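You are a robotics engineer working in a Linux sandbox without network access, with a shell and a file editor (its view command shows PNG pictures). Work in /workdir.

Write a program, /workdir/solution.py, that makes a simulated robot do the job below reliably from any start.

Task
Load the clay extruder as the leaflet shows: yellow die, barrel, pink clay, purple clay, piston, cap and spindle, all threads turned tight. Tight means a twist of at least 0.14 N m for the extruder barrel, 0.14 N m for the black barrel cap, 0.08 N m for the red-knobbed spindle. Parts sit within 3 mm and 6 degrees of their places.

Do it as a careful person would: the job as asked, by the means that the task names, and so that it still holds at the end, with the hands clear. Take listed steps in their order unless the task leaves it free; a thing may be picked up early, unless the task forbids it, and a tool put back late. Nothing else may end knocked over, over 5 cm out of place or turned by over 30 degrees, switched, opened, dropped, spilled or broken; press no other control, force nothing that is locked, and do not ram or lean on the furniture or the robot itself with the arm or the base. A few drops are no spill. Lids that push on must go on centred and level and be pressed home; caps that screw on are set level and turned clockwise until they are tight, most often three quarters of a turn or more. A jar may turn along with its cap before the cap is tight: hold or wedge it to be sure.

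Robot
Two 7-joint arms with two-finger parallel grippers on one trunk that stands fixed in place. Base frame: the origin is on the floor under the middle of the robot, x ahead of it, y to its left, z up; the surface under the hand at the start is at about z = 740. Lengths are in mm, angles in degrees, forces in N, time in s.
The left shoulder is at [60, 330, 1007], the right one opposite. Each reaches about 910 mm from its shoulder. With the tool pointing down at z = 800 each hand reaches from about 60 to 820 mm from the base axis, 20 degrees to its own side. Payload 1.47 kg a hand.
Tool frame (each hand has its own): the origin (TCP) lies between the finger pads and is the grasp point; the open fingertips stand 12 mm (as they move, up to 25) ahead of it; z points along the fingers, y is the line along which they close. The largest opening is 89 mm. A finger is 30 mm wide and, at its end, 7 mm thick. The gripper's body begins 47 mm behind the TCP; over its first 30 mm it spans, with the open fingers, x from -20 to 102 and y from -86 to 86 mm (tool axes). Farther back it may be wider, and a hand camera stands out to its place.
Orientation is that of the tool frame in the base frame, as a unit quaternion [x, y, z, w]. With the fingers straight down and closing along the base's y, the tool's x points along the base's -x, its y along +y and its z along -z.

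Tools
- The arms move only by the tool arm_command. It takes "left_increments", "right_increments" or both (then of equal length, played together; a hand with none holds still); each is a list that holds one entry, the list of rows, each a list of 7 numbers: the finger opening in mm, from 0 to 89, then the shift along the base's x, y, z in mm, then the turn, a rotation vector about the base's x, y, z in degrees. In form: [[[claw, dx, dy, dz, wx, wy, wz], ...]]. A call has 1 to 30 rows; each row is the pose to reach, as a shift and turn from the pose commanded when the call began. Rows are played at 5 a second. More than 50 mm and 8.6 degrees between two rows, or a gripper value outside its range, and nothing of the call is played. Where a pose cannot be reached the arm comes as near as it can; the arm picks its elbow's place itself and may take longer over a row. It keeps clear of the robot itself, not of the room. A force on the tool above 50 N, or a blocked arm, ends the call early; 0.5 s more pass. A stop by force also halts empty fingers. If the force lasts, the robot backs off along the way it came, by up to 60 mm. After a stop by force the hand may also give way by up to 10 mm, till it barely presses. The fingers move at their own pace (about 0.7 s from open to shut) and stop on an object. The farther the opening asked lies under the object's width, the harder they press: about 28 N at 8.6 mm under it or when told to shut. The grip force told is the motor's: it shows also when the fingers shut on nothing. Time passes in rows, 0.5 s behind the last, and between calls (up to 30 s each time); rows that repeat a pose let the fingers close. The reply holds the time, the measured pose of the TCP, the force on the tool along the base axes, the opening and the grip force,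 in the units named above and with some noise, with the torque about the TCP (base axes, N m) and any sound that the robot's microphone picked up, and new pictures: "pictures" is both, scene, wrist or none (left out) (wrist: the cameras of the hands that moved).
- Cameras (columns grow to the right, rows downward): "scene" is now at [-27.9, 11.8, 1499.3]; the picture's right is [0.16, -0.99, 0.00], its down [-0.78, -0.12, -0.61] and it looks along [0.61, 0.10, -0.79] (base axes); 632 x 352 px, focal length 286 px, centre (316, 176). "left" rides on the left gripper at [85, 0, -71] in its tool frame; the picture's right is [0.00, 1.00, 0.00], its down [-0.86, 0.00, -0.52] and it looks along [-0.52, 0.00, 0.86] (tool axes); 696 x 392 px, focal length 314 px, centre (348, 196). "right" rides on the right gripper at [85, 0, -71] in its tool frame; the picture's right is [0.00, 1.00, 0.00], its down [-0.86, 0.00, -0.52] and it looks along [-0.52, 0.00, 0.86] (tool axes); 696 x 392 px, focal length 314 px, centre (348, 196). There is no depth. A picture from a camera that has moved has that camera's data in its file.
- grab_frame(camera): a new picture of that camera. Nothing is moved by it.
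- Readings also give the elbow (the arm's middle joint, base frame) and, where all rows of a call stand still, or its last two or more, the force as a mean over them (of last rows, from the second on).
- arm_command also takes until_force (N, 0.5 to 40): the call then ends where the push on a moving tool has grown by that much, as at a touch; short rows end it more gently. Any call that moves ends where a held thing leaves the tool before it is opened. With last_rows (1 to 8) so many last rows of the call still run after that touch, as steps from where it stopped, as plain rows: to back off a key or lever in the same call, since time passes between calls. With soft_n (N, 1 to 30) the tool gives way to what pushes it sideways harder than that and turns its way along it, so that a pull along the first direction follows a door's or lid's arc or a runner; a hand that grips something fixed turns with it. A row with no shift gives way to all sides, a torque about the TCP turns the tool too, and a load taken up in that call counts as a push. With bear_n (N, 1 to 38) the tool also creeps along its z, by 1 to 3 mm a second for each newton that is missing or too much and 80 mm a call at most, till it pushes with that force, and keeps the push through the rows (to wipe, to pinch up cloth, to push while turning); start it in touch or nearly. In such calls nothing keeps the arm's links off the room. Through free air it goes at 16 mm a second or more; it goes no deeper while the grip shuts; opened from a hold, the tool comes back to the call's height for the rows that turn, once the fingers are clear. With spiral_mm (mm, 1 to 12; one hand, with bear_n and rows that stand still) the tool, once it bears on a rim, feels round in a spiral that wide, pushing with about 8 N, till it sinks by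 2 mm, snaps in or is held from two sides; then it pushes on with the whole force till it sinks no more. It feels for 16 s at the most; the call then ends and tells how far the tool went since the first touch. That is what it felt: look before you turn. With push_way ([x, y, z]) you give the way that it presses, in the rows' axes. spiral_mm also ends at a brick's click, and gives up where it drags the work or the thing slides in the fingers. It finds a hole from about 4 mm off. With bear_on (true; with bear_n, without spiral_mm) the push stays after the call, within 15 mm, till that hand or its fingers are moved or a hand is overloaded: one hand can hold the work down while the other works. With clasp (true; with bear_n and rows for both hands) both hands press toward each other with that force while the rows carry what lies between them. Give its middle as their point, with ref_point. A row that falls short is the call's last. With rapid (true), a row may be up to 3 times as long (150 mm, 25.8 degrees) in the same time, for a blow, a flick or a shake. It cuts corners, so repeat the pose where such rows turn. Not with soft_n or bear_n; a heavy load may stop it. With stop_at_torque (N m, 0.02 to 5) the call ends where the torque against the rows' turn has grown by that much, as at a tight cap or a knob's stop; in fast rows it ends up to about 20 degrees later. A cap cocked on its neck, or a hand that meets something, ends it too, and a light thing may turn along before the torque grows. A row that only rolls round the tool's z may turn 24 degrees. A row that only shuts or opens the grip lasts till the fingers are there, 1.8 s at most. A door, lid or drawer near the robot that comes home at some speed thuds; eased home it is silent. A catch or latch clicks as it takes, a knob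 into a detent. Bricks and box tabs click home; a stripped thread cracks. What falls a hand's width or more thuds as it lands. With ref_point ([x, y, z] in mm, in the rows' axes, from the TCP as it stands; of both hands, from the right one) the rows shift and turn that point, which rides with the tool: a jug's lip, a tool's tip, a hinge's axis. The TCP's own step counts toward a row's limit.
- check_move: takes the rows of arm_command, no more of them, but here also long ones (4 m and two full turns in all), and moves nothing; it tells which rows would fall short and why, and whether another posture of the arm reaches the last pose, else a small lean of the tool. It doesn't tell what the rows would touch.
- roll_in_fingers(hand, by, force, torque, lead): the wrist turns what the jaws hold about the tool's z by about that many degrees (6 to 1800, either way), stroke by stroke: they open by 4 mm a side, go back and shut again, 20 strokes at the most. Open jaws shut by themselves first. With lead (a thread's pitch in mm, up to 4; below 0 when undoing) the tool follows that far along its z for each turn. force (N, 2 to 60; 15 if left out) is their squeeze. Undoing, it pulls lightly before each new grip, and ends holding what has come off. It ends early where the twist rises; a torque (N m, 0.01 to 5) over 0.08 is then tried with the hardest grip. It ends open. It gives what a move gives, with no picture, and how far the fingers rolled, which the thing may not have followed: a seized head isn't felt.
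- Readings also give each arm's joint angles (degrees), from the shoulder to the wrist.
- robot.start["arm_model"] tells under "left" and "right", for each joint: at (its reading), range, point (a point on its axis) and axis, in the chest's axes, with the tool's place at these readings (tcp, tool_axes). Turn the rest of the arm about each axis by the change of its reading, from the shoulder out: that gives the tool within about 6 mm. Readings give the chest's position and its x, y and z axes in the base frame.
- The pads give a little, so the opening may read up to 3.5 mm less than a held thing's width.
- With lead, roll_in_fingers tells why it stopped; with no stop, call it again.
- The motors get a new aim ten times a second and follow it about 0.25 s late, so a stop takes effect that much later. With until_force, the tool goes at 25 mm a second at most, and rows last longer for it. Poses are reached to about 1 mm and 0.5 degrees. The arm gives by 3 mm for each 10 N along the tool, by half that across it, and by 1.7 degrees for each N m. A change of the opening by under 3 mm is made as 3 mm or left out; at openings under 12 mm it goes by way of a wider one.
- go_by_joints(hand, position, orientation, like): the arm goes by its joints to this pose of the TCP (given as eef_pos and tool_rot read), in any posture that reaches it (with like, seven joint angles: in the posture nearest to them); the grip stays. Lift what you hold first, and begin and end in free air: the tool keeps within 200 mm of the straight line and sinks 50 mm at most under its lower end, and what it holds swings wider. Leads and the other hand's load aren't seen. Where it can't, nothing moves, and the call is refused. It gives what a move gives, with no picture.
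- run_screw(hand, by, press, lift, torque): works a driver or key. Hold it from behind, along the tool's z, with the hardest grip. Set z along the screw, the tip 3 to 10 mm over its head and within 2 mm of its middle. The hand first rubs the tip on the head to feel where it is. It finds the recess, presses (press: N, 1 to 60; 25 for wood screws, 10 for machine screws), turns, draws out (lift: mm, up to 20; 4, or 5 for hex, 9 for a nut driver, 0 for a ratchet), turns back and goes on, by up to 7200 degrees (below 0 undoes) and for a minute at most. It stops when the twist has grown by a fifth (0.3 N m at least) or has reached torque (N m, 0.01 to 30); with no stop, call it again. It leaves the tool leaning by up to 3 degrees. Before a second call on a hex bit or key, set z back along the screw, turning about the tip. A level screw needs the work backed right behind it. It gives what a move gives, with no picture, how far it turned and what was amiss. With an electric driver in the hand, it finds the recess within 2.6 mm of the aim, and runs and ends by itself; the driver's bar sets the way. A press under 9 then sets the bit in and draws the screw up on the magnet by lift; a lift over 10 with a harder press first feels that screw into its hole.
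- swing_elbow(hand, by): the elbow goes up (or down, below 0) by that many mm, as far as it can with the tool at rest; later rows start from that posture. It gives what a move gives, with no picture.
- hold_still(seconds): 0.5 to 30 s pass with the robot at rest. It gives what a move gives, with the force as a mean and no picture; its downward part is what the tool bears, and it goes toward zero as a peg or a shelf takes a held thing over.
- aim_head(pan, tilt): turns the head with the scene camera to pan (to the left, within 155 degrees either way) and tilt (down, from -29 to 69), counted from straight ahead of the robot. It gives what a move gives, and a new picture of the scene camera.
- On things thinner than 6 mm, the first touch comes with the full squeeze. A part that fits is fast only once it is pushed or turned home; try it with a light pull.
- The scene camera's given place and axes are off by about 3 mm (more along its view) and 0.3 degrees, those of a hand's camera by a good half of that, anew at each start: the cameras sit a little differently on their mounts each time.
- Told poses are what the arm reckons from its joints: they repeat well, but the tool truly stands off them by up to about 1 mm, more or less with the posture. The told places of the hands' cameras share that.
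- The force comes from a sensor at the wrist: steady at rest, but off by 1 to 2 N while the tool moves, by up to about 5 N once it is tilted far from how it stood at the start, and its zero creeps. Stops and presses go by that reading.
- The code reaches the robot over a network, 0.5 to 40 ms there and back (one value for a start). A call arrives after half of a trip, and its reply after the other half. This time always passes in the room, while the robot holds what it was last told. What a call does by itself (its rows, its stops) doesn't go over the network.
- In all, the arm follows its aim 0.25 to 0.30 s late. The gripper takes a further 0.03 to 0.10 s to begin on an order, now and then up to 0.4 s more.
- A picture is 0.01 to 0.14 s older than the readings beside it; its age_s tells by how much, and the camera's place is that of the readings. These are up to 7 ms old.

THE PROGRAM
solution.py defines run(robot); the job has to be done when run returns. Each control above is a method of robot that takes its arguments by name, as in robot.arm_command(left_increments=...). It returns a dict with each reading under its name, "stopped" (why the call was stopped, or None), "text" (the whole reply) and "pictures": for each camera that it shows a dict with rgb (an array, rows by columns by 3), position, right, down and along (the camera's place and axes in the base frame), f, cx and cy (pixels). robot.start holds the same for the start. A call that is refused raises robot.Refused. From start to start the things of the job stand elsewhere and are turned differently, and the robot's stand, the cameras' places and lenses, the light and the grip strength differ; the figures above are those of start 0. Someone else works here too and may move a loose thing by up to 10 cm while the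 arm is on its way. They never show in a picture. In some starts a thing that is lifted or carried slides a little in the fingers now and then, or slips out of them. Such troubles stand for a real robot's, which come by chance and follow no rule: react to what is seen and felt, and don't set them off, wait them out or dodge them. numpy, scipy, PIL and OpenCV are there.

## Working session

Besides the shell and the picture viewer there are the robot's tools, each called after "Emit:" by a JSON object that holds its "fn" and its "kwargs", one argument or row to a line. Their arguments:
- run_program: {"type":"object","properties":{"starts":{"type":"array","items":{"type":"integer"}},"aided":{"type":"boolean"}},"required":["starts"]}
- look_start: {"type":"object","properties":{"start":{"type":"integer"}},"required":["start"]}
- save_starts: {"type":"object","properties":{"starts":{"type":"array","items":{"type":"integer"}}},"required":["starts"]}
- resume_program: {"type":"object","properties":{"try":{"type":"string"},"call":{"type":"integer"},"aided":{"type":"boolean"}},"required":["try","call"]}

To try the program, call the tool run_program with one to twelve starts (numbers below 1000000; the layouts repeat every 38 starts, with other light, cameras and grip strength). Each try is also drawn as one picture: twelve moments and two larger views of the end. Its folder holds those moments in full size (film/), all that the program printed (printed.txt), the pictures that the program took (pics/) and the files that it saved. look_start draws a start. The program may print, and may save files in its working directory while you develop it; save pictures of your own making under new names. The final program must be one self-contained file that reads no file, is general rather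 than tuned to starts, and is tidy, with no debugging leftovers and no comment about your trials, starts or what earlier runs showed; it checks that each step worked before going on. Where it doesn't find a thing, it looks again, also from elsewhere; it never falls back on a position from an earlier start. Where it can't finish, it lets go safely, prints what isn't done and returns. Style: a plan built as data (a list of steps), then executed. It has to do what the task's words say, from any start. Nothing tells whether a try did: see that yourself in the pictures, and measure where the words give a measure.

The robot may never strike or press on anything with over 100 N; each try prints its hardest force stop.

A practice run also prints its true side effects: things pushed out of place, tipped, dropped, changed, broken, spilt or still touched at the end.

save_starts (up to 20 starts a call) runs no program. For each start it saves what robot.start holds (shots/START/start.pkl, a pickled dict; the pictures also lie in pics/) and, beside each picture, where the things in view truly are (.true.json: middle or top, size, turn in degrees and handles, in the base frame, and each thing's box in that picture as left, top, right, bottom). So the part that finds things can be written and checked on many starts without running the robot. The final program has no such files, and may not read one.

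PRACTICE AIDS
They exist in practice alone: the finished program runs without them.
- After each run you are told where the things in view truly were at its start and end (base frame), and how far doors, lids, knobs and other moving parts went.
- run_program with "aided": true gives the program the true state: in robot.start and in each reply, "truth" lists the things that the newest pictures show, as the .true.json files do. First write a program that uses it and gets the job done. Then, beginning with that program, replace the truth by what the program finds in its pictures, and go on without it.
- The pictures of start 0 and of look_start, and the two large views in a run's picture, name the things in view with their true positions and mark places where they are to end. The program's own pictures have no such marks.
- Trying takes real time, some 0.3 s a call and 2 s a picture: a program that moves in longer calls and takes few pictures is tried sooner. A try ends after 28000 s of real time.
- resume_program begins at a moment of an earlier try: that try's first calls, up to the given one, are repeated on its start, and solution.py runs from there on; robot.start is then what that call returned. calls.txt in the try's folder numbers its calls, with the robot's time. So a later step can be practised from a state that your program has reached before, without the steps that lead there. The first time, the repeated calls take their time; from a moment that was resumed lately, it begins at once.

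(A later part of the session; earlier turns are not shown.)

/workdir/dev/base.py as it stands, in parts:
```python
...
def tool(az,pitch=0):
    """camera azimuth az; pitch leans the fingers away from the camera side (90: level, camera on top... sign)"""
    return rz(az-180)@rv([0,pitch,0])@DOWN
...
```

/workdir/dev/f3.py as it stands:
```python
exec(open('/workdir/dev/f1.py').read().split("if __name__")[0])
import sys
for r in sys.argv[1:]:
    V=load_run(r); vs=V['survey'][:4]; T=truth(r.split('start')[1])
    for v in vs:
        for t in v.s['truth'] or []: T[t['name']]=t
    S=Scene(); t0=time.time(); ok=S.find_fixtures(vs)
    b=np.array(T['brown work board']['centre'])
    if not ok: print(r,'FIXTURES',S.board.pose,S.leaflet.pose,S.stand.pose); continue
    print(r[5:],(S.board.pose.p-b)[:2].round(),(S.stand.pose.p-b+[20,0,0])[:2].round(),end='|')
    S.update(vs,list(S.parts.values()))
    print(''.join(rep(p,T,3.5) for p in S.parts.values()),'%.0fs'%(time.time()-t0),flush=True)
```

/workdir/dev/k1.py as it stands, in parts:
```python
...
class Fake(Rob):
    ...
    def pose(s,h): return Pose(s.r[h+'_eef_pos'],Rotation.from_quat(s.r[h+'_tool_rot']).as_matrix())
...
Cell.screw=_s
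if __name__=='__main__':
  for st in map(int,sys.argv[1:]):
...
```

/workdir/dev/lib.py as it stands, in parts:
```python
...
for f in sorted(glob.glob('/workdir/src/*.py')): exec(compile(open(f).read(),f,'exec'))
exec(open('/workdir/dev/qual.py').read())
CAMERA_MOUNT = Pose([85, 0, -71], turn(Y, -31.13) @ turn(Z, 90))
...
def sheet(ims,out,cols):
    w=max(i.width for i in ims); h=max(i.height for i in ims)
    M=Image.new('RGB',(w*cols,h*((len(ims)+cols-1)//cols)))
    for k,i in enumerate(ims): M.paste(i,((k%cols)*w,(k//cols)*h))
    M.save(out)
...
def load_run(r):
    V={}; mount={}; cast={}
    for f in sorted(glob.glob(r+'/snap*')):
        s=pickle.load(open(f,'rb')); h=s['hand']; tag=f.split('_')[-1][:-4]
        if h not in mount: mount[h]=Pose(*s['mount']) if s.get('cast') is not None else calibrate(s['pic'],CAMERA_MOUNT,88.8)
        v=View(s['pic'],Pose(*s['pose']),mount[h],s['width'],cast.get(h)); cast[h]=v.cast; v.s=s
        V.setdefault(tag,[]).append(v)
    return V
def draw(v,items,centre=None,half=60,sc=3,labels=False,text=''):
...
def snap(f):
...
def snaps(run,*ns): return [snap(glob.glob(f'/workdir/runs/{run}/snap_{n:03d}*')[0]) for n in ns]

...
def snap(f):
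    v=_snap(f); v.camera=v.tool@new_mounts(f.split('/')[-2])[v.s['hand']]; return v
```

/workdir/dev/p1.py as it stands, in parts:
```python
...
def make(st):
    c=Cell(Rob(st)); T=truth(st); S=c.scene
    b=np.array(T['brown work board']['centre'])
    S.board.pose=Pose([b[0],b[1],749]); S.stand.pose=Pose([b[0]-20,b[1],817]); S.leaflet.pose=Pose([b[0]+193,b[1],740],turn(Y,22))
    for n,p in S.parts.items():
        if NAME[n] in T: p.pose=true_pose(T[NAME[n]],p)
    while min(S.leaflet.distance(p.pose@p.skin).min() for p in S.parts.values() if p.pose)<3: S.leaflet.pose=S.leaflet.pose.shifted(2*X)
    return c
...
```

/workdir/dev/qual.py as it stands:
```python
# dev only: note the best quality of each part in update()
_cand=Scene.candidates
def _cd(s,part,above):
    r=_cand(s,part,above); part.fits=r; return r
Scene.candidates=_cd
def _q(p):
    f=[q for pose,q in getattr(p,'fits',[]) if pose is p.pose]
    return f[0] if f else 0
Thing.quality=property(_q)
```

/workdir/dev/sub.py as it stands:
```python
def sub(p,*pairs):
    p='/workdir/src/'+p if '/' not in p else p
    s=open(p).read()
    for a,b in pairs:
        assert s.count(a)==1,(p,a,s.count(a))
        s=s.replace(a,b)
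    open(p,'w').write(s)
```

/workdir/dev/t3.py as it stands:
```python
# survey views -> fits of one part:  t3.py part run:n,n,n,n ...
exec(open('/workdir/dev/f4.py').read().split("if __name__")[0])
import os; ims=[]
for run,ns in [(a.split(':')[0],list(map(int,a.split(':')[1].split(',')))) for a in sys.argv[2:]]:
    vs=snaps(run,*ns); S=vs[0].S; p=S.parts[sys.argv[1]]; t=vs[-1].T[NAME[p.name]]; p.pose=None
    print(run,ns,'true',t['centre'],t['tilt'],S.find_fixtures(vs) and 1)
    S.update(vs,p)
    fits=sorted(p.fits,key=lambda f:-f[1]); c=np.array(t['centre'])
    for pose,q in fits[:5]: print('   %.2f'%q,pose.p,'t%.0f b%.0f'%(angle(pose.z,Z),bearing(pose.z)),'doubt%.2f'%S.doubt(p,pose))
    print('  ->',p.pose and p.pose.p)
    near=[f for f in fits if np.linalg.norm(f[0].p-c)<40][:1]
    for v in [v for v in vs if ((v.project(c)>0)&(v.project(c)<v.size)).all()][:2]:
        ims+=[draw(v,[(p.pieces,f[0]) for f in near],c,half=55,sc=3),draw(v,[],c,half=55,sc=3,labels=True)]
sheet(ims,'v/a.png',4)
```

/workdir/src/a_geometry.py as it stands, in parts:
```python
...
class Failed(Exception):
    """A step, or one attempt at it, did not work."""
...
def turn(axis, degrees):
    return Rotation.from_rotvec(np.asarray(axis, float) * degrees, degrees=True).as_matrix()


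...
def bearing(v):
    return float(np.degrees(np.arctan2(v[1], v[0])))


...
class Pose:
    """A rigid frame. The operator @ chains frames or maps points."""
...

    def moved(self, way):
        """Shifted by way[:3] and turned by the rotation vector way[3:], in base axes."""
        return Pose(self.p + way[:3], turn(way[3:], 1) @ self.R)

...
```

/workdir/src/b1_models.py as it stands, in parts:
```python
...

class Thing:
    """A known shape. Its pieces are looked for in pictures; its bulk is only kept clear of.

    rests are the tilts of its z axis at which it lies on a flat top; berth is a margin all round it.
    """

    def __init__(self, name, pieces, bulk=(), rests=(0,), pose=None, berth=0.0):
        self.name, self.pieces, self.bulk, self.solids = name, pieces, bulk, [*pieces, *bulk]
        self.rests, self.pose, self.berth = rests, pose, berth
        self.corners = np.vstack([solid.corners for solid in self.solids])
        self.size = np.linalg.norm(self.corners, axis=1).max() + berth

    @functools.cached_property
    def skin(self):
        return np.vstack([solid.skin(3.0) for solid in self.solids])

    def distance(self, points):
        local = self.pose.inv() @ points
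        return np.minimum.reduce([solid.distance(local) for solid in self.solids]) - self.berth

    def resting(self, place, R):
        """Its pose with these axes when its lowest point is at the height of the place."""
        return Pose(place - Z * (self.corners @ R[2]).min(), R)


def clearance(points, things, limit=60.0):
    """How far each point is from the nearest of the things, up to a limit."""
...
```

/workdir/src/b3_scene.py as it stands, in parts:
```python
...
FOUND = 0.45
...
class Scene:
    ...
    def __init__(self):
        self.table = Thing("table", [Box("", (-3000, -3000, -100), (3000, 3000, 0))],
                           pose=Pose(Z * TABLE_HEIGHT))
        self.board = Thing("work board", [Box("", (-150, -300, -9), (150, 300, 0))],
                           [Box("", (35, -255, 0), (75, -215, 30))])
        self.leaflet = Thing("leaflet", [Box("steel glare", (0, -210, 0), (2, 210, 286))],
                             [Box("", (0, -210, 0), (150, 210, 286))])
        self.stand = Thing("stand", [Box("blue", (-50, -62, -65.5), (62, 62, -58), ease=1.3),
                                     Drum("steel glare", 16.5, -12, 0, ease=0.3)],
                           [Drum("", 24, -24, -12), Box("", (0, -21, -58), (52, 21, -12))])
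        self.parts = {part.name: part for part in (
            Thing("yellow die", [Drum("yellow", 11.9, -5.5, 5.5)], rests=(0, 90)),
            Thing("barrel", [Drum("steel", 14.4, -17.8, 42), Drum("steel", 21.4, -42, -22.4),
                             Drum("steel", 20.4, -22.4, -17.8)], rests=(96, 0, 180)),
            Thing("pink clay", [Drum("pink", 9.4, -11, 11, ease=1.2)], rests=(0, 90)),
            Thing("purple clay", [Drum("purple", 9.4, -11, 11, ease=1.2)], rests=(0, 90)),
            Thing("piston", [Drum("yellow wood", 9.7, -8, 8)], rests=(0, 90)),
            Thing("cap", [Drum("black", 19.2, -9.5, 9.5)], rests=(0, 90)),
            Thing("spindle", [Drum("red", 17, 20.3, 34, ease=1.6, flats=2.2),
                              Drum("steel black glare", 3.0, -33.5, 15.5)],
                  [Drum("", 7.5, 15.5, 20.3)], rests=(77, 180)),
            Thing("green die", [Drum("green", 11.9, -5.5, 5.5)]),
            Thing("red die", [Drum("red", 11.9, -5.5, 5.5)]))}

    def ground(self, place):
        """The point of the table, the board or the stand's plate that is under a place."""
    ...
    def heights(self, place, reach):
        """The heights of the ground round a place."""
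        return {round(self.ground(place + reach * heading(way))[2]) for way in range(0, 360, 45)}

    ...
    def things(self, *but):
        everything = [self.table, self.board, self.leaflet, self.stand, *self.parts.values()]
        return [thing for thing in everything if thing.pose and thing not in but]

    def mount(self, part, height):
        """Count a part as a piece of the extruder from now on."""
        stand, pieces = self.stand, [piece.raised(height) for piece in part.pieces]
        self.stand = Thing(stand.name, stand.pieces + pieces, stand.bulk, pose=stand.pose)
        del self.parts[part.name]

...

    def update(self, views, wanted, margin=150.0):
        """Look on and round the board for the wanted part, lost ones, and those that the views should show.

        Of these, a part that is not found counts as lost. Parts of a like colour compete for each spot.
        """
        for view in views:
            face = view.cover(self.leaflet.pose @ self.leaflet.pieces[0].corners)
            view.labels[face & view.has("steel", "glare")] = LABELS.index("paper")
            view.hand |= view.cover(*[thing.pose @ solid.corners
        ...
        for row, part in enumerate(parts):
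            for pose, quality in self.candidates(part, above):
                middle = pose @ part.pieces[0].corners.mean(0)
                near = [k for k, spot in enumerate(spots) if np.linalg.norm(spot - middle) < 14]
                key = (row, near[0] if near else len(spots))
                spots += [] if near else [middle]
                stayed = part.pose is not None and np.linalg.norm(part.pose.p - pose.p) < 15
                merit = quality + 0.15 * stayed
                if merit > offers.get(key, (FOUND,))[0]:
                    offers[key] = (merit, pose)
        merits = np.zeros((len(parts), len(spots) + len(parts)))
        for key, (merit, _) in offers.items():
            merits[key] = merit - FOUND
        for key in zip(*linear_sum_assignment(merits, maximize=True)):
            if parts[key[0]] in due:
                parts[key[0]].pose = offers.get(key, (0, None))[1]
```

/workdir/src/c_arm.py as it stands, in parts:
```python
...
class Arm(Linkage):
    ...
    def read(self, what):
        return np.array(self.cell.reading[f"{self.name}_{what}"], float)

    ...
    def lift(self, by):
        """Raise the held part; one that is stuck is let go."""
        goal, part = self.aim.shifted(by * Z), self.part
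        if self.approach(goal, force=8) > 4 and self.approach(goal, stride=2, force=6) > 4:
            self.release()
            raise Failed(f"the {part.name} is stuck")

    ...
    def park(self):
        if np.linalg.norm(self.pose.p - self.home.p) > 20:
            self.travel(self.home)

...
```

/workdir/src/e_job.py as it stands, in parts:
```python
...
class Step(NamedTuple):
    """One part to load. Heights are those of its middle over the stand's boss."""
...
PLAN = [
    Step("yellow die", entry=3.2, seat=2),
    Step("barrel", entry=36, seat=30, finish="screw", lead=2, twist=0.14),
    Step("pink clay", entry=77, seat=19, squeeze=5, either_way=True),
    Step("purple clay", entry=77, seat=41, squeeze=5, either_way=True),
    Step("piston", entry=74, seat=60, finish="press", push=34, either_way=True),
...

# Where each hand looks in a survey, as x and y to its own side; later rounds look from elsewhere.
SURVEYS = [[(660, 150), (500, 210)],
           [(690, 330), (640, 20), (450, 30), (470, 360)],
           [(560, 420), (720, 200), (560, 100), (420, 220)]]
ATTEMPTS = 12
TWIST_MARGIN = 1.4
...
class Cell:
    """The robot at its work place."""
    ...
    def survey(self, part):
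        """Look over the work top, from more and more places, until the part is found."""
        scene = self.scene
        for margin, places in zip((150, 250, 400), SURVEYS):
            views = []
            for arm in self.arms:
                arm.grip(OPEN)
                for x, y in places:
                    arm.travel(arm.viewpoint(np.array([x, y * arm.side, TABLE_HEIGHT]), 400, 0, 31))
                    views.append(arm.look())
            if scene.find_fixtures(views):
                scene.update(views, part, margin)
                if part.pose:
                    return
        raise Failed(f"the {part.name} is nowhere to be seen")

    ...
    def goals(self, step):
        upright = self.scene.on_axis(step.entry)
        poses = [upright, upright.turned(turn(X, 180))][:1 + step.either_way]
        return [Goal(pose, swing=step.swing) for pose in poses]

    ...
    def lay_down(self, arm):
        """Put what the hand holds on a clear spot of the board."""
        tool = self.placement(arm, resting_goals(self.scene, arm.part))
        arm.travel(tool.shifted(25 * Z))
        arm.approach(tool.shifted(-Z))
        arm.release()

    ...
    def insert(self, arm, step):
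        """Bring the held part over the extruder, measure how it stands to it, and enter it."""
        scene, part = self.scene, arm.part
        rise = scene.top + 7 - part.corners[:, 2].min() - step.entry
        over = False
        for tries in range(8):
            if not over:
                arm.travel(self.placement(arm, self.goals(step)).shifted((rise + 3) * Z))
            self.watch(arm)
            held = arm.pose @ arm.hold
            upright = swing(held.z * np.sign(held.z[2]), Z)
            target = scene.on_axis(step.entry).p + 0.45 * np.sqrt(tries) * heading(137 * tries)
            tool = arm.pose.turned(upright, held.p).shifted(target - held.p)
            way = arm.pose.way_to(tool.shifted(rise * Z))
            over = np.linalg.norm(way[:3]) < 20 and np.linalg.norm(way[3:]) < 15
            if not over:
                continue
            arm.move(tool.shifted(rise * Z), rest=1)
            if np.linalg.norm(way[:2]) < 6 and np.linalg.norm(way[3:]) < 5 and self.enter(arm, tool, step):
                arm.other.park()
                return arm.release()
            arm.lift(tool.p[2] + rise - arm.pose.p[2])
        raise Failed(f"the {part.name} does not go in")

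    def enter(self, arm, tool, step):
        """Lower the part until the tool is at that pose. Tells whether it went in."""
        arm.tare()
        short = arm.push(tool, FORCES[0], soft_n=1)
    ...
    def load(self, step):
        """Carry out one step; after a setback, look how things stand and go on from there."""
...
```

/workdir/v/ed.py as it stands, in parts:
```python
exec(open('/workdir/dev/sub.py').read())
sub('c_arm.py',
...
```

```bash
cd /workdir && cat > dev/k2.py <<'E'
# dry run of single steps with the part dropped at random near the stand: k2.py seed count [part]
exec(open('/workdir/dev/k1.py').read().split("if __name__=='__main__':")[0])
import io,contextlib
ATTEMPTS=3
Cell.press=lambda c,s: None
seed,count=map(int,sys.argv[1:3])
for n in range(seed,seed+count):
    rng=np.random.default_rng(n); st=int(rng.integers(38)); k=n%7 if len(sys.argv)<4 else [s.part for s in PLAN].index(sys.argv[3])
    c=make(st); c.robot.cell=c; R=c.robot; R.notes=[]; S=c.scene
    for a in c.arms: a.park()
    for step in PLAN[:k]: S.mount(S.parts[step.part],step.seat)
    step=PLAN[k]; part=S.parts[step.part]
    while True:
        rel=rng.normal(0,1,2)*rng.choice([40,110]); place=S.ground(S.stand.pose.p+np.r_[rel,0]); tilt=rng.choice([*part.rests,*([180] if step.part in('cap','yellow die') else [])])
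        part.pose=part.resting(place,turn(Z,rng.uniform(0,360))@turn(Y,tilt))
        if clearance(part.pose@part.skin,S.things(part)).min()>-0.3 and len(S.heights(place,8))==1: break
    t0=time.time(); R.notes=[]; R.worst=[99,99]; out=io.StringIO(); res='ok'; b=bearing(part.pose.z)
    with contextlib.redirect_stdout(out):
        try: c.load(step)
        except Failed as e: res='GIVEUP'
    print(n,res,'L%d'%st,step.part,'rel',rel.round(),'z%d t%d b%d'%(place[2],tilt,b),*R.notes[:4],set(out.getvalue().split('\n'))-{''} or '','%.0fs'%(time.time()-t0),flush=True)
E
(timeout 560 python dev/k2.py 0 28 > v/o1.txt 2>&1 &); timeout 560 python dev/k2.py 28 28 > v/o2.txt 2>&1; cat v/o1.txt v/o2.txt | cut -c1-260
```

```text
0 ok L32 yellow die rel [14. 52.] z759 t180 b-164 [l c687 lean60 pit120 w24 o16 h[-12.  24.] RELAY] [l c208 lean15 pit75 w24 o16 h[14. 24.]]  54s
1 ok L17 barrel rel [90. 36.] z749 t180 b112 [l c89 lean60 pit120 w43 o16 h[-31.  34.] RELAY] [r c75 lean21 pit75 w29 o16 h[ 0. 17.]] jump63  21s
2 GIVEUP L31 pink clay rel [-21. -17.] z759 t0 b0 {'Setback: there is no way to grasp the pink clay.'} 194s
3 ok L30 purple clay rel [-102.   17.] z749 t90 b33 [l c95 lean0 pit90 w19 o16 h[14. 20.]]  11s
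4 ok L27 piston rel [-19. 183.] z749 t90 b-141 [l c164 lean0 pit90 w19 o16 h[16. 20.]]  15s
5 ok L25 cap rel [-146.  -27.] z740 t90 b19 jump83 [l c80 lean0 pit90 w38 o16 h[-9. 19.]] jump88 jump88  7s
6 ok L16 spindle rel [ 195. -281.] z740 t180 b-4 [r c194 lean45 pit135 w8 o16 h[-2. 17.] RELAY] [r c75 lean2 pit75 w8 o16 h[ 5. 16.]]  22s
7 GIVEUP L35 yellow die rel [-40.   2.] z759 t90 b-73 {'Setback: there is no way to grasp the yellow die.'} 180s
8 ok L27 barrel rel [ -21. -105.] z749 t0 b0 jump67 [l c28 lean15 pit15 w29 o16 h[-0. 14.]]  8s
9 ok L16 pink clay rel [  27. -182.] z749 t90 b-102 [r c116 lean0 pit90 w19 o16 h[14. 20.]]  9s
10 ok L29 purple clay rel [-80. -86.] z749 t90 b-175 [l c105 lean0 pit90 w19 o16 h[14. 20.]]  15s
28 ok L25 yellow die rel [-51. 110.] z749 t180 b-65 [l c691 lean60 pit120 w24 o16 h[-12.  24.] RELAY] [l c195 lean15 pit75 w24 o16 h[14. 24.]]  67s
29 ok L35 barrel rel [-246.    7.] z740 t0 b0 [l c20 lean0 pit0 w29 o16 h[0. 8.]]  6s
30 ok L4 pink clay rel [ 30. -39.] z759 t90 b-78 [l c163 lean15 pit75 w19 o16 h[-17.  24.]]  14s
31 GIVEUP L20 purple clay rel [-23. -10.] z759 t90 b-37 {'Setback: there is no way to grasp the purple clay.'} 144s
32 ok L33 piston rel [-73.  67.] z749 t90 b-61 [l c182 lean0 pit90 w19 o16 h[-16.  20.]]  19s
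33 ok L33 cap rel [-23.  24.] z759 t0 b0 [l c118 lean60 pit60 w38 o16 h[-9. 22.]] jump71 jump86  25s
34 ok L2 spindle rel [-50. 103.] z749 t77 b174 [l c69 lean2 pit75 w8 o16 h[-5. 19.]] jump68  7s
35 ok L3 yellow die rel [31. 46.] z759 t0 b0 [l c146 lean0 pit0 w24 o16 h[ 0. 24.]]  31s
36 ok L14 barrel rel [126. -47.] z749 t180 b-36 [r c77 lean60 pit120 w29 o16 h[ 9. 12.] RELAY] [r c71 lean6 pit90 w29 o16 h[10. 17.]]  13s
37 ok L6 pink clay rel [ -50. -145.] z749 t90 b114 [r c104 lean0 pit90 w19 o16 h[14. 20.]] jump89  13s
38 ok L9 purple clay rel [52. 51.] z759 t90 b143 [l c148 lean21 pit75 w19 o16 h[15. 24.]] jump87  14s
39 ok L37 piston rel [-162.  215.] z740 t90 b-156 [l c176 lean0 pit90 w19 o16 h[16. 20.]]  7s
40 ok L21 cap rel [-118.  -83.] z749 t0 b0 [r c40 lean0 pit0 w38 o16 h[ 0. 19.]]  10s
41 ok L25 spindle rel [122.  10.] z749 t180 b121 [l c189 lean45 pit135 w8 o16 h[-2. 17.] RELAY] [l c62 lean2 pit75 w8 o16 h[-5. 16.]]  48s
42 ok L3 yellow die rel [-114.   83.] z749 t0 b0 [l c130 lean0 pit0 w24 o16 h[ 0. 24.]]  28s
43 ok L19 barrel rel [107.   2.] z749 t0 b0 [l c45 lean15 pit15 w29 o16 h[-0. 14.]]  8s
44 ok L25 pink clay rel [-20.  33.] z759 t0 b0 [l c158 lean60 pit60 w19 o16 h[-13.  25.]] jump88  32s
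45 ok L35 purple clay rel [-69.  15.] z749 t90 b-176 [l c127 lean0 pit90 w19 o16 h[-14.  20.]]  14s
46 ok L19 piston rel [134. -30.] z749 t0 b0 [r c179 lean0 pit0 w19 o16 h[ 0. 25.]]  19s
47 ok L3 cap rel [  11. -209.] z749 t0 b0 [r c60 lean0 pit0 w38 o16 h[ 0. 19.]]  14s
48 ok L4 spindle rel [-112.   95.] z749 t77 b-82 [l c69 lean2 pit75 w8 o16 h[-5. 19.]] jump68  6s
49 ok L1 yellow die rel [-211.  -18.] z740 t0 b0 [l c129 lean0 pit0 w24 o16 h[ 0. 24.]] jump83  8s
50 ok L29 barrel rel [  20. -148.] z749 t0 b0 [l c34 lean15 pit15 w29 o16 h[-0. 14.]]  9s
```

```bash
cd /workdir && ls runs/034_start158 | grep snap | sed -n 5,22p | tr '\n' ' '; cat > dev/t1.py <<'E'
exec(open('/workdir/dev/lib.py').read())
ims=[]
for run,ns in (('034_start158',(4,5,6,13,14,15,18,19)),('034_start153',(4,6,9,10))):
    for v in snaps(run,*ns):
        t=v.T['yellow hair die']; ims.append(draw(v,[],t['centre'],half=32,sc=5,text='%s t%d'%(run,t['tilt'])))
sheet(ims,'v/a.png',4)
E
python dev/t1.py
```

```text
snap_004_locate.pkl snap_005_locate.pkl snap_006_pick.pkl snap_007_inspect.pkl snap_008_inspect.pkl snap_009_survey.pkl snap_010_survey.pkl snap_011_survey.pkl snap_012_survey.pkl snap_013_locate.pkl snap_014_locate.pkl snap_015_pick.pkl snap_016_watch.pkl snap_017_watch.pkl snap_018_inspect.pkl snap_019_inspect.pkl snap_020_locate.pkl snap_021_locate.pkl 
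```

View /workdir/v/a.png

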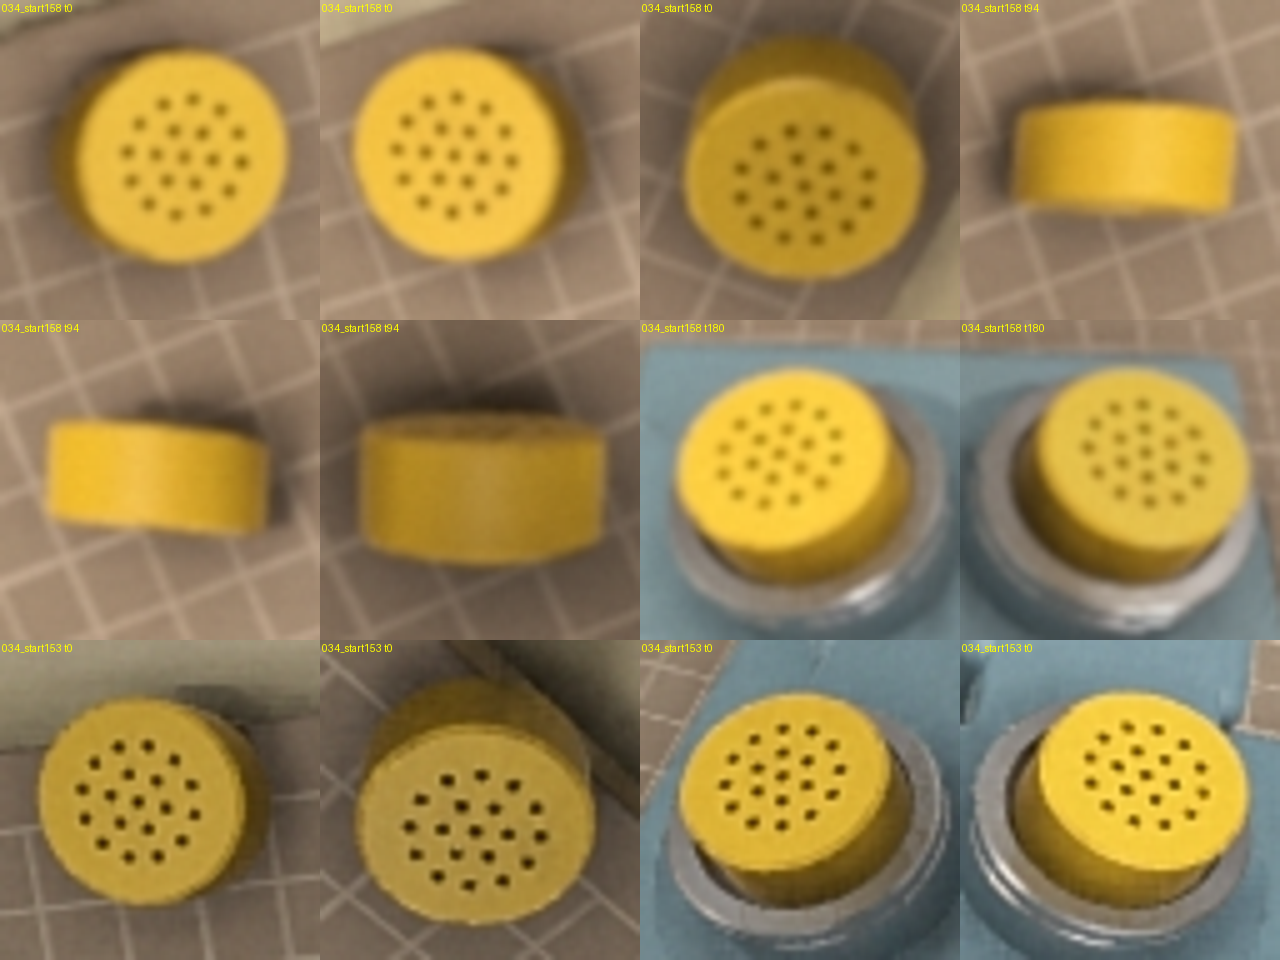

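```bash
cd /workdir && cat > dev/t1.py <<'E'
exec(open('/workdir/dev/lib.py').read())
ims=[]
for run in ('034_start158','033_start147','034_start153'):
    for f in sorted(glob.glob(f'/workdir/runs/{run}/snap*')):
        s=pickle.load(open(f,'rb'))
        if 'piston' in s['parts'] and 'purple clay' not in s['parts'] and f[-8:-4] in('pick','atch') or f.endswith('locate.pkl') and 'piston' in s['parts'] and 'purple clay' not in s['parts'] and len(ims)%4==0:
            v=snap(f); t=v.T['brass piston']; ims.append(draw(v,[],t['centre'],half=32,sc=5,text='%s t%d'%(run,t['tilt'])))
ims=ims[:12]
im=Image.open('runs/034_start153/pics/000_scene.png')
sheet(ims,'v/a.png',4)
E
python dev/t1.py
```

```text
(no output)
```

View /workdir/v/a.png

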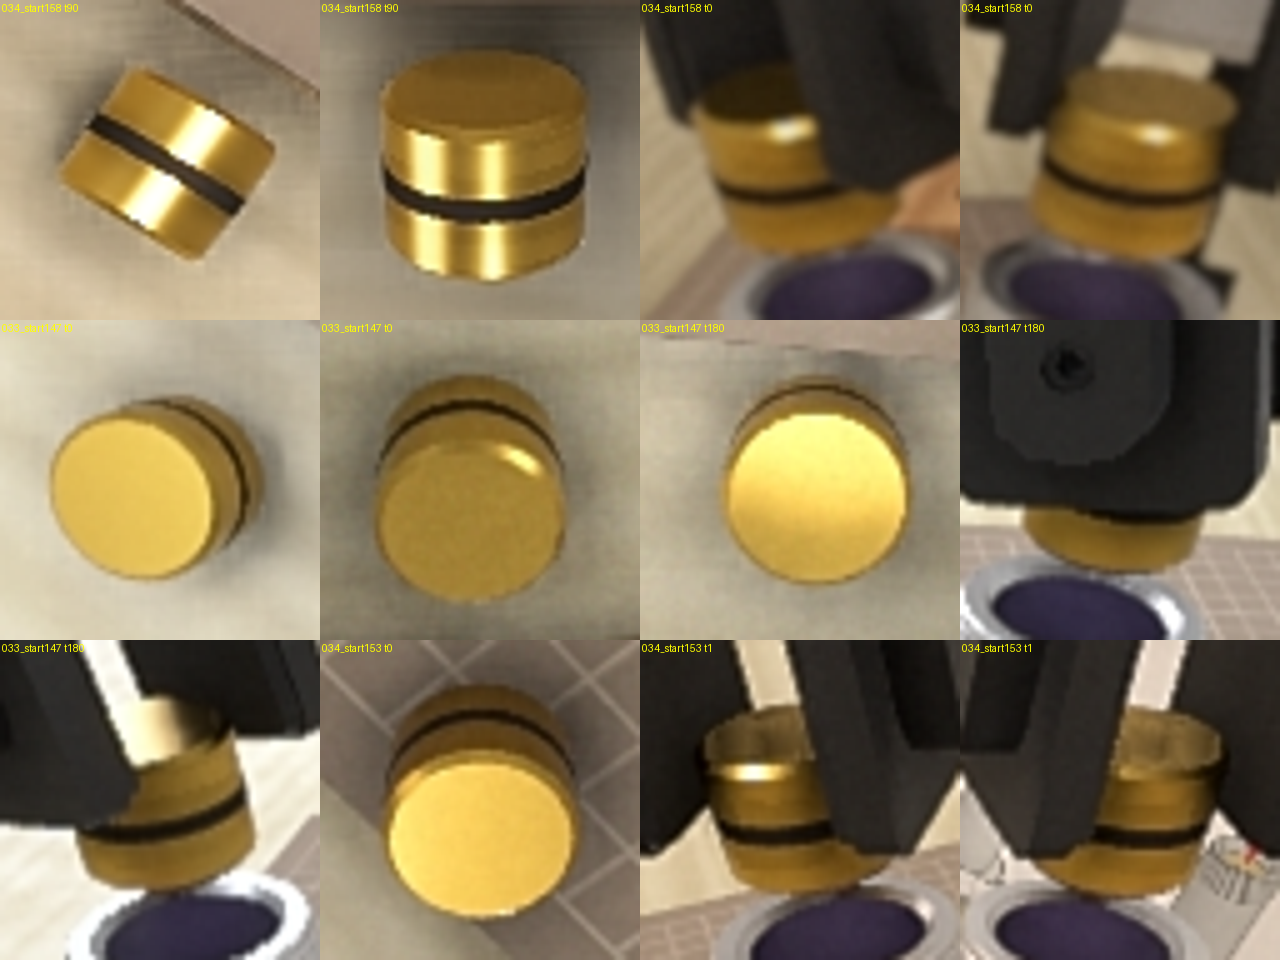

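```bash
cd /workdir && ./lg 033_start147 | sed -n '/STEP 4/,/STEP 5/p' | cut -c1-180; python - <<'E'
exec(open('dev/sub.py').read())
sub('e_job.py',('Step("yellow die", entry=3.2, seat=2),','Step("yellow die", entry=3.2, seat=2, either_way=True),'))
E
cat dev/f1.py | head -20; (python dev/f3.py runs/027_* runs/034_* > v/o1.txt 2>&1 &); python dev/f3.py runs/032_* runs/033_* > v/o2.txt 2>&1; sleep 45; cat v/o1.txt v/o2.txt
```

```text
[260 621s cpu73] ==== STEP 4 piston
[269 643s cpu75] locate piston [417.2 -46.5 748. ] t0.0 q0.96 true ([418.0, -46.0, 748.0], 0) lost []
[269 643s cpu81] grasp True left c110 lean0 pit0 w19 o16 h[ 0.  0. 25.]
[277 671s cpu82]    stand-off q0.91 [ 1.  -0.5  0. ]
[280 679s cpu82] picked piston w 19.6 27.9 hold [-0.   0.2 24.7] [  0.    0.  -57.3]
[281 680s cpu82]       stop travel arm_command stopped in row 4 (left hand): the held thing left the tool; the commanded pose is now the 
[281 680s cpu82]       TEXT heard: thud
[281 680s cpu82] FAILED in insert the piston slipped out of the fingers
[299 725s cpu85] locate piston [431.5  13.9 747.9] t0.0 q0.85 true ([431.0, 15.0, 748.0], 180) lost []
[299 725s cpu97] grasp True left c177 lean15 pit15 w19 o16 h[-2.1  0.  27.7]
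[303 744s cpu97]    stand-off q0.85 [-0.2 -0.  -0. ]
[306 751s cpu97] picked piston w 19.6 28.0 hold [-2.6  0.4 28. ] [ 15.   -0.  -55.3]
[316 773s cpu101]    fits 0.90 0.87 0.44 0.83 0.83 0.84 0.85
[316 773s cpu101] watch [574.9  49.7 907.9] t0.2 true ([575.0, 50.0, 907.0], 180) hold [-2.6 -0.3 27.4] [ 15.   -0.  -55.3] stand [574.3  50.3 817.2] ([581.0, 50.0, 783.0], 0)
[324 787s cpu101] enter True [ 0.1 -0.2 -0.5]
[337 810s cpu102]    fits 0.93 -0.00 0.69 0.50 0.72 0.75
[337 810s cpu102] inspect 13.449433173268176 [575.   49.8 890.5] t3.1 true ([574.0, 50.0, 890.0], 180) stand [575.   49.5 817. ]
[364 857s cpu102] ==== STEP 5 cap
exec(open('/workdir/dev/lib.py').read())
import sys
NAME={'yellow die':'yellow hair die','barrel':'extruder barrel','pink clay':'pink clay slug','purple clay':'purple clay slug','piston':'brass piston','cap':'black barrel cap','spindle':'red-knobbed spindle','green die':'green rope die','red die':'red ribbon die'}
def rep(p,T,lim=2.5):
    t=T.get(NAME[p.name]); n=p.name
    if not t: return ' %s ?'%n[:3]
    if not p.pose: return ' %s LOST'%n[:3]
    e=np.linalg.norm(p.pose.p-t['centre']); dt=angle(p.pose.z,Z); dt=min(abs(dt-t['tilt']),abs(180-dt-t['tilt']) if p.size<30 else 99)
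    return ' %s %.2f%s'%(n[:3],p.quality,'(!e%.1f t%.0f)'%(e,dt) if e>lim or dt>2*lim else '')
if __name__=='__main__':
  for r in sys.argv[1:]:
    V=load_run(r); vs=V['survey']; T=truth(r.split('start')[1])
    for v in vs:
        for t in v.s['truth'] or []: T[t['name']]=t
    S=Scene(); t0=time.time(); S.find_fixtures(vs)
    b=np.array(T['brown work board']['centre'])
    if not S.leaflet.pose: S.leaflet.pose=Pose([b[0]+193,b[1],740],turn(Y,22))
    print(r[5:],'board %.2f'%S.board.quality,(S.board.pose.p-b)[:2],'stand %.2f'%S.stand.quality,'leaf %.2f'%S.leaflet.quality,end='|')
    S.update(vs,list(S.parts.values()))
    print(''.join(rep(p,T) for p in S.parts.values()),'%.0fs'%(time.time()-t0))
027_start38 [-0. -1.] [ 0. -1.]| yel 0.78 bar 0.67(!e3.6 t1) pin 0.81 pur 0.82 pis 0.83 cap 0.87 spi 0.61(!e3.8 t0) gre 0.80 red 0.86 7s
027_start39 [-1. -1.] [-0. -0.]| yel 0.83 bar 0.72 pin 0.96 pur 0.93 pis 0.84 cap 0.97 spi 0.70 gre 0.91 red 0.92 9s
027_start40 [-2.  1.] [0. 1.]| yel 0.59 bar 0.49 pin 0.95 pur 0.75 pis 0.71 cap 1.02 spi 0.54 gre 0.67 red 0.71 8s
027_start41 [-0.  0.] [-0.  1.]| yel 0.88 bar 0.82 pin 0.93 pur 0.90 pis 0.86 cap 0.97 spi 0.80 gre 0.86 red 0.88 9s
027_start42 [-0. -0.] [-0. -0.]| yel 0.86 bar 0.84 pin 0.89 pur 0.86 pis 0.91 cap 0.86 spi 0.81 gre 0.89 red 0.91 7s
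027_start43 [-1.  0.] [0. 0.]| yel 0.77 bar 0.47 pin 0.84 pur 0.82 pis 0.81 cap 0.93 spi 0.80 gre 0.83 red 0.82 7s
027_start44 [ 0. -1.] [ 0. -0.]| yel 0.92 bar 0.62 pin 0.91 pur 0.90 pis 0.83 cap 0.93 spi 0.65 gre 0.89 red 0.94 9s
027_start45 [-1.  1.] [-1.  0.]| yel 0.62 bar 0.70 pin 0.84 pur 0.84 pis 0.91 cap 0.93 spi 0.79 gre 0.74 red 0.74 6s
027_start46 [-0.  1.] [0. 0.]| yel 0.75(!e3.7 t6) bar 0.62 pin 0.89 pur 0.82 pis 0.81 cap 0.79 spi 0.74 gre 0.75 red 0.67 7s
027_start47 [-0.  0.] [ 0. -0.]| yel 0.73 bar 0.70 pin 0.93 pur 0.97 pis 0.87 cap 0.89 spi 0.75 gre 0.87 red 0.84 8s
027_start48 [ 0. -0.] [-0. -0.]| yel 0.87 bar 0.77 pin 0.84 pur 0.90 pis 0.81 cap 0.86 spi 0.81 gre 0.88 red 0.88 7s
027_start49 [ 1. -0.] [0. 1.]| yel 0.73 bar 0.69(!e4.6 t4) pin 0.81 pur 0.76 pis 0.81 cap 0.84 spi 0.80 gre 0.80 red 0.79 6s
034_start153 [-0.  0.] [-0.  1.]| yel 0.80 bar 0.68 pin 0.96 pur 0.93 pis 0.82 cap 0.91 spi 0.66 gre 0.72 red 0.88 7s
034_start154 [1. 0.] [1. 1.]| yel 0.85 bar 0.74 pin 0.94 pur 0.80 pis 0.77 cap 1.01 spi 0.62 gre 0.84 red 0.94 7s
034_start155 [ 0. -1.] [ 0. -0.]| yel 0.87 bar 0.65 pin 0.94 pur 0.87 pis 0.85 cap 1.00 spi 0.75 gre 0.87 red 0.89 7s
034_start158 [ 0. -1.] [1. 0.]| yel 0.80 bar 0.57 pin 0.74 pur 0.79 pis 0.77 cap 0.80 spi 0.67 gre 0.78 red 0.87 7s
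034_start160 [ 1. -0.] [ 1. -0.]| yel 0.80 bar 0.55 pin 0.71 pur 0.72 pis 0.71 cap 0.80 spi 0.74 gre 0.74 red 0.86 24s
034_start164 [-0.  0.] [-0.  0.]| yel 0.90 bar 0.80 pin 0.87 pur 0.93 pis 0.86 cap 0.95 spi 0.77 gre 0.87 red 0.93 5s
034_start165 [-0. -1.] [ 0. -1.]| yel 0.77 bar 0.66 pin 0.77 pur 0.76 pis 0.72 cap 1.00 spi 0.76 gre 0.67 red 0.76 6s
032_start102 [-1. -1.] [ 0. -1.]| yel 0.79 bar 0.66 pin 0.92 pur 0.84 pis 0.81 cap 0.81 spi 0.68(!e3.6 t4) gre 0.98 red 0.96 6s
032_start76 [-1.  0.] [-1.  0.]| yel 0.78 bar 0.78 pin 0.77 pur 0.79 pis 0.81 cap 0.82 spi 0.70 gre 0.80 red 0.78 7s
032_start80 [ 1. -3.] [ 1. -2.]| yel 0.80 bar 0.81 pin 0.72 pur 0.65(!e3.7 t0) pis 0.81 cap 0.82 spi 0.49(!e5.3 t2) gre 0.81 red 0.77 8s
032_start81 [ 0. -0.] [1. 1.]| yel 0.72(!e3.6 t1) bar 0.54 pin 0.76 pur 0.70 pis 0.70 cap 0.73 spi 0.78 gre 0.66 red 0.74 8s
032_start83 [1. 1.] [1. 1.]| yel 0.71 bar 0.69 pin 0.91 pur 0.94 pis 0.93 cap 0.88 spi 0.77 gre 0.85 red 0.85 7s
032_start86 [-1. -1.] [-1. -1.]| yel 0.84 bar 0.55 pin 0.57 pur 0.74 pis 0.74 cap 0.74 spi 0.70 gre 0.76 red 0.90 6s
032_start94 [0. 0.] [-0.  0.]| yel 0.89 bar 0.71 pin 0.96 pur 0.94 pis 0.87 cap 0.97 spi 0.73 gre 0.81 red 0.83 9s
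032_start95 [-1. -1.] [-0. -1.]| yel 0.86 bar 0.76 pin 0.88 pur 0.87 pis 0.85 cap 0.92 spi 0.83 gre 0.92 red 0.91 5s
033_start119 [-1. -0.] [-1.  1.]| yel 0.83 bar 0.45 pin 0.67 pur 0.74 pis 0.81 cap 0.77 spi 0.72 gre 0.76 red 0.77 7sbash:  8758 Killed                     python dev/f3.py runs/032_* runs/033_* > v/o2.txt 2>&1
```

```bash
cd /workdir && python - <<'E'
exec(open('dev/sub.py').read())
sub('a_geometry.py',
('''    def moved(self, way):''','''    def flipped(self):
        return self @ Pose(R=turn(X, 180))

    def moved(self, way):'''))
sub('b1_models.py' if 'class Thing' in open('src/b1_models.py').read() else 'a_geometry.py',
('''        self.rests, self.pose, self.berth = rests, pose, berth
''','''        self.rests, self.pose, self.berth = rests, pose, berth
        self.ends_alike = len(pieces) == 1
'''),
('''    def resting(self, place, R):''','''    def seen_at(self, pose):
        """Note a new pose, or None. Where the outline does not tell the ends apart, they keep their sense."""
        turned = pose and self.pose and self.ends_alike and pose.z @ self.pose.z < 0
        self.pose = pose.flipped() if turned else pose

    def resting(self, place, R):'''))
sub('b3_scene.py',
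('''    def update(self, views, wanted, margin=150.0):''','''    def update(self, views, wanted, margin=150.0, least=FOUND):'''),
('''offers.get(key, (FOUND,))''','''offers.get(key, (least,))'''),
('''merit - FOUND''','''merit - least'''),
('''                parts[key[0]].pose = offers.get(key, (0, None))[1]''','''                parts[key[0]].seen_at(offers.get(key, (0, None))[1])'''))
sub('e_job.py',
('''# Where each hand looks in a survey, as x and y to its own side; later rounds look from elsewhere.
SURVEYS = [[(660, 150), (500, 210)],
           [(690, 330), (640, 20), (450, 30), (470, 360)],
           [(560, 420), (720, 200), (560, 100), (420, 220)]]
''','''# The rounds of a survey: how far round the board it searches, the poorest fit that is worth a closer look,
# and where each hand looks, as x and y to its own side.
SURVEYS = [(150, FOUND, [(660, 150), (500, 210)]),
           (250, FOUND, [(690, 330), (640, 20), (450, 30), (470, 360)]),
           (400, 0.75 * FOUND, [(560, 420), (720, 200), (560, 100), (420, 220)])]
'''),
('''        for margin, places in zip((150, 250, 400), SURVEYS):''','''        for margin, least, places in SURVEYS:'''),
('''scene.update(views, part, margin)''','''scene.update(views, part, margin, least)'''),
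('''[upright, upright.turned(turn(X, 180))]''','''[upright, upright.flipped()]'''),
('''            arm.lift(tool.p[2] + rise - arm.pose.p[2])
        raise Failed(f"the {part.name} does not go in")
''','''            arm.lift(tool.p[2] + rise - arm.pose.p[2])
        self.lay_down(arm)
        if part.ends_alike:
            part.pose = part.pose.flipped()
        raise Failed(f"the {part.name} does not go in this way round")
'''))
sub('/workdir/dev/lib.py',("for f in sorted(glob.glob(r+'/snap*')):","for f in sorted(glob.glob(r+'/snap*'))[:4]:"))
sub('/workdir/dev/qual.py',("if pose is p.pose]","if p.pose and np.allclose(pose.p,p.pose.p)]"))
E
python dev/f3.py runs/033_start1{21,23,24,25,28,29,31,34,38,39,47} runs/034_start1{68,73,74,75,79} 2>&1; grep -n "STEP" runs/034_start173/log.txt
```

```text
033_start121 [-0. -0.] [-0.  1.]| yel 0.85 bar 0.69 pin 0.87 pur 0.91 pis 0.89 cap 0.86 spi 0.77 gre 0.88 red 0.92 5s
033_start123 [-0.  1.] [-0.  1.]| yel 0.86 bar 0.72 pin 0.83 pur 0.84 pis 0.72(!e1.9 t89) cap 0.89 spi 0.77 gre 0.81 red 0.80 7s
033_start124 [ 1. -2.] [ 1. -2.]| yel 0.81 bar 0.53(!e3.8 t1) pin 0.47(!e3.6 t0) pur 0.55 pis 0.67 cap 0.76(!e3.2 t13) spi LOST gre 0.73 red 0.86 8s
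033_start125 [-1. -1.] [-1. -0.]| yel 0.76 bar 0.57 pin 0.78 pur 0.84 pis 0.78 cap 0.83 spi 0.82 gre 0.73 red 0.82 6s
033_start128 [1. 2.] [1. 2.]| yel 0.81 bar 0.75 pin 0.88 pur 0.90 pis 0.83 cap 0.83 spi 0.76 gre 0.77 red 0.73(!e3.5 t0) 5s
033_start129 [0. 0.] [0. 0.]| yel 0.77 bar 0.71 pin 0.92 pur 0.91 pis 0.81 cap 0.95 spi 0.83 gre 0.86 red 0.84 7s
033_start131 [0. 1.] [0. 1.]| yel 0.77 bar 0.72 pin 0.84 pur 0.93 pis 0.78 cap 0.99 spi 0.72 gre 0.81 red 0.84 7s
033_start134 [-0.  1.] [-0.  1.]| yel 0.92 bar 0.81 pin 0.96 pur 0.86 pis 0.84 cap 0.86 spi 0.80 gre 0.84 red 0.88 7s
033_start138 [-1. -2.] [ 1. -1.]| yel 0.61(!e2.7 t50) bar 0.48(!e3.9 t0) pin 0.90 pur 0.59 pis 0.65 cap 1.00 spi LOST gre 0.75 red 0.84 7s
033_start139 [ 0. -0.] [0. 1.]| yel 0.65 bar 0.50(!e5.0 t2) pin 0.75 pur 0.85 pis 0.70 cap 0.65(!e3.7 t0) spi 0.80 gre 0.63 red 0.67(!e4.9 t0) 5s
033_start147 [-0. -1.] [ 1. -1.]| yel 0.63 bar 0.58 pin 0.71 pur 0.84 pis 0.79 cap 0.74 spi 0.72 gre 0.71 red 0.72 8s
034_start168 [-2.  0.] [-1.  1.]| yel 0.69 bar 0.74 pin 0.80 pur 0.94 pis 0.77 cap 0.86(!e4.2 t5) spi 0.89 gre 0.83 red 0.83 4s
034_start173 [-0.  0.] [-0.  0.]| yel 0.86 bar 0.73 pin 0.88 pur 0.92 pis 0.84 cap 0.69 spi 0.78 gre 0.85 red 0.96 6s
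034_start174 [-0.  0.] [-0.  0.]| yel 0.73 bar 0.78 pin 0.93 pur 0.90 pis 0.82 cap 0.95 spi 0.76 gre 0.87 red 0.84 7s
034_start175 [-1. -0.] [-0.  0.]| yel 0.86 bar 0.66 pin 0.87 pur 0.91 pis 0.87 cap 0.87 spi 0.89 gre 0.92 red 0.94 6s
034_start179 [-1. -1.] [-1. -0.]| yel 0.80 bar 0.77 pin 0.96 pur 0.89 pis 0.85 cap 0.99 spi 0.74 gre 0.82 red 0.89 7s
1:[0 0s cpu0] ==== STEP 0 yellow die
14:[79 185s cpu38] ==== STEP 1 barrel
36:[154 397s cpu52] ==== STEP 2 pink clay
48:[205 496s cpu63] ==== STEP 3 purple clay
60:[256 605s cpu80] ==== STEP 4 piston
98:[343 774s cpu109] ==== STEP 5 cap
120:[418 988s cpu121] ==== STEP 6 spindle
```

```bash
cd /workdir && (python dev/f4.py 034_start1{53,54,55,58,60,64} > v/o1.txt 2>&1 &) ; python dev/f4.py 034_start1{65,73,74,75,79} 032_start{76,94}; sleep 10; cat v/o1.txt | cut -c1-400
```

```text
034_start165 [64:spindle* e2.2 t76/76 q0.74 vis2]
034_start173 
034_start174 
034_start175 
034_start179 
032_start76 
032_start94 
034_start153 
034_start154 [92:spindle* e4.4 t88/86 q0.70 vis1]
034_start155 
034_start158 
034_start160 
034_start164 
```

```bash
cd /workdir && python dev/t3.py spindle 033_start124:0,1,2,3 033_start138:0,1,2,3 032_start80:0,1,2,3; python dev/t3.py barrel 033_start139:0,1,2,3 033_start119:0,1,2,3 | grep -v "^   0.[12]"; python dev/t3.py spindle 033_start124:0,1,2,3 033_start138:0,1,2,3 >/dev/null
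```

```text
033_start124 [0, 1, 2, 3] true [610.0, -206.0, 760.0] 77 1
   0.61 [ 610.79 -207.19  760.77] t76 b83 doubt0.00
   0.61 [ 610.78 -207.11  760.86] t76 b85 doubt0.00
   0.23 [719.74 231.4  760.65] t82 b-174 doubt0.00
   0.23 [699.95 234.91 783.01] t180 b-36 doubt0.00
   0.20 [671.29 244.09 760.63] t77 b-29 doubt0.00
  -> [ 610.79 -207.19  760.77]
033_start138 [0, 1, 2, 3] true [696.0, -213.0, 760.0] 77 1
   0.82 [ 695.08 -212.96  760.62] t76 b-80 doubt0.00
   0.44 [ 701.22 -253.08  783.26] t174 b57 doubt0.00
   0.28 [717.54 225.11 760.67] t73 b176 doubt0.00
   0.26 [696.96 230.44 782.98] t180 b-76 doubt0.00
   0.25 [714.11 214.19 760.59] t80 b142 doubt0.00
  -> [ 695.08 -212.96  760.62]
032_start80 [0, 1, 2, 3] true [640.0, -209.0, 756.0] 67 1
   0.60 [ 640.33 -210.06  759.68] t69 b142 doubt0.11
   0.60 [ 640.29 -210.08  759.66] t69 b142 doubt0.11
   0.26 [702.09 286.79 783.02] t180 b-9 doubt0.00
   0.25 [702.08 286.59 783.  ] t180 b12 doubt0.00
   0.23 [721.24 278.94 760.65] t77 b168 doubt0.00
  -> [ 640.33 -210.06  759.68]
033_start139 [0, 1, 2, 3] true [754.0, -59.0, 763.0] 88 1
   0.49 [758.78 -56.35 759.03] t86 b-122 doubt0.16
   0.39 [759.49 -56.27 758.87] t96 b-118 doubt0.14
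  -> [758.78 -56.35 759.03]
033_start119 [0, 1, 2, 3] true [727.0, -280.0, 768.0] 96 1
   0.47 [ 727.06 -282.19  767.86] t97 b-95 doubt0.00
   0.43 [ 726.97 -281.49  767.85] t101 b-93 doubt0.11
  -> [ 727.06 -282.19  767.86]
```

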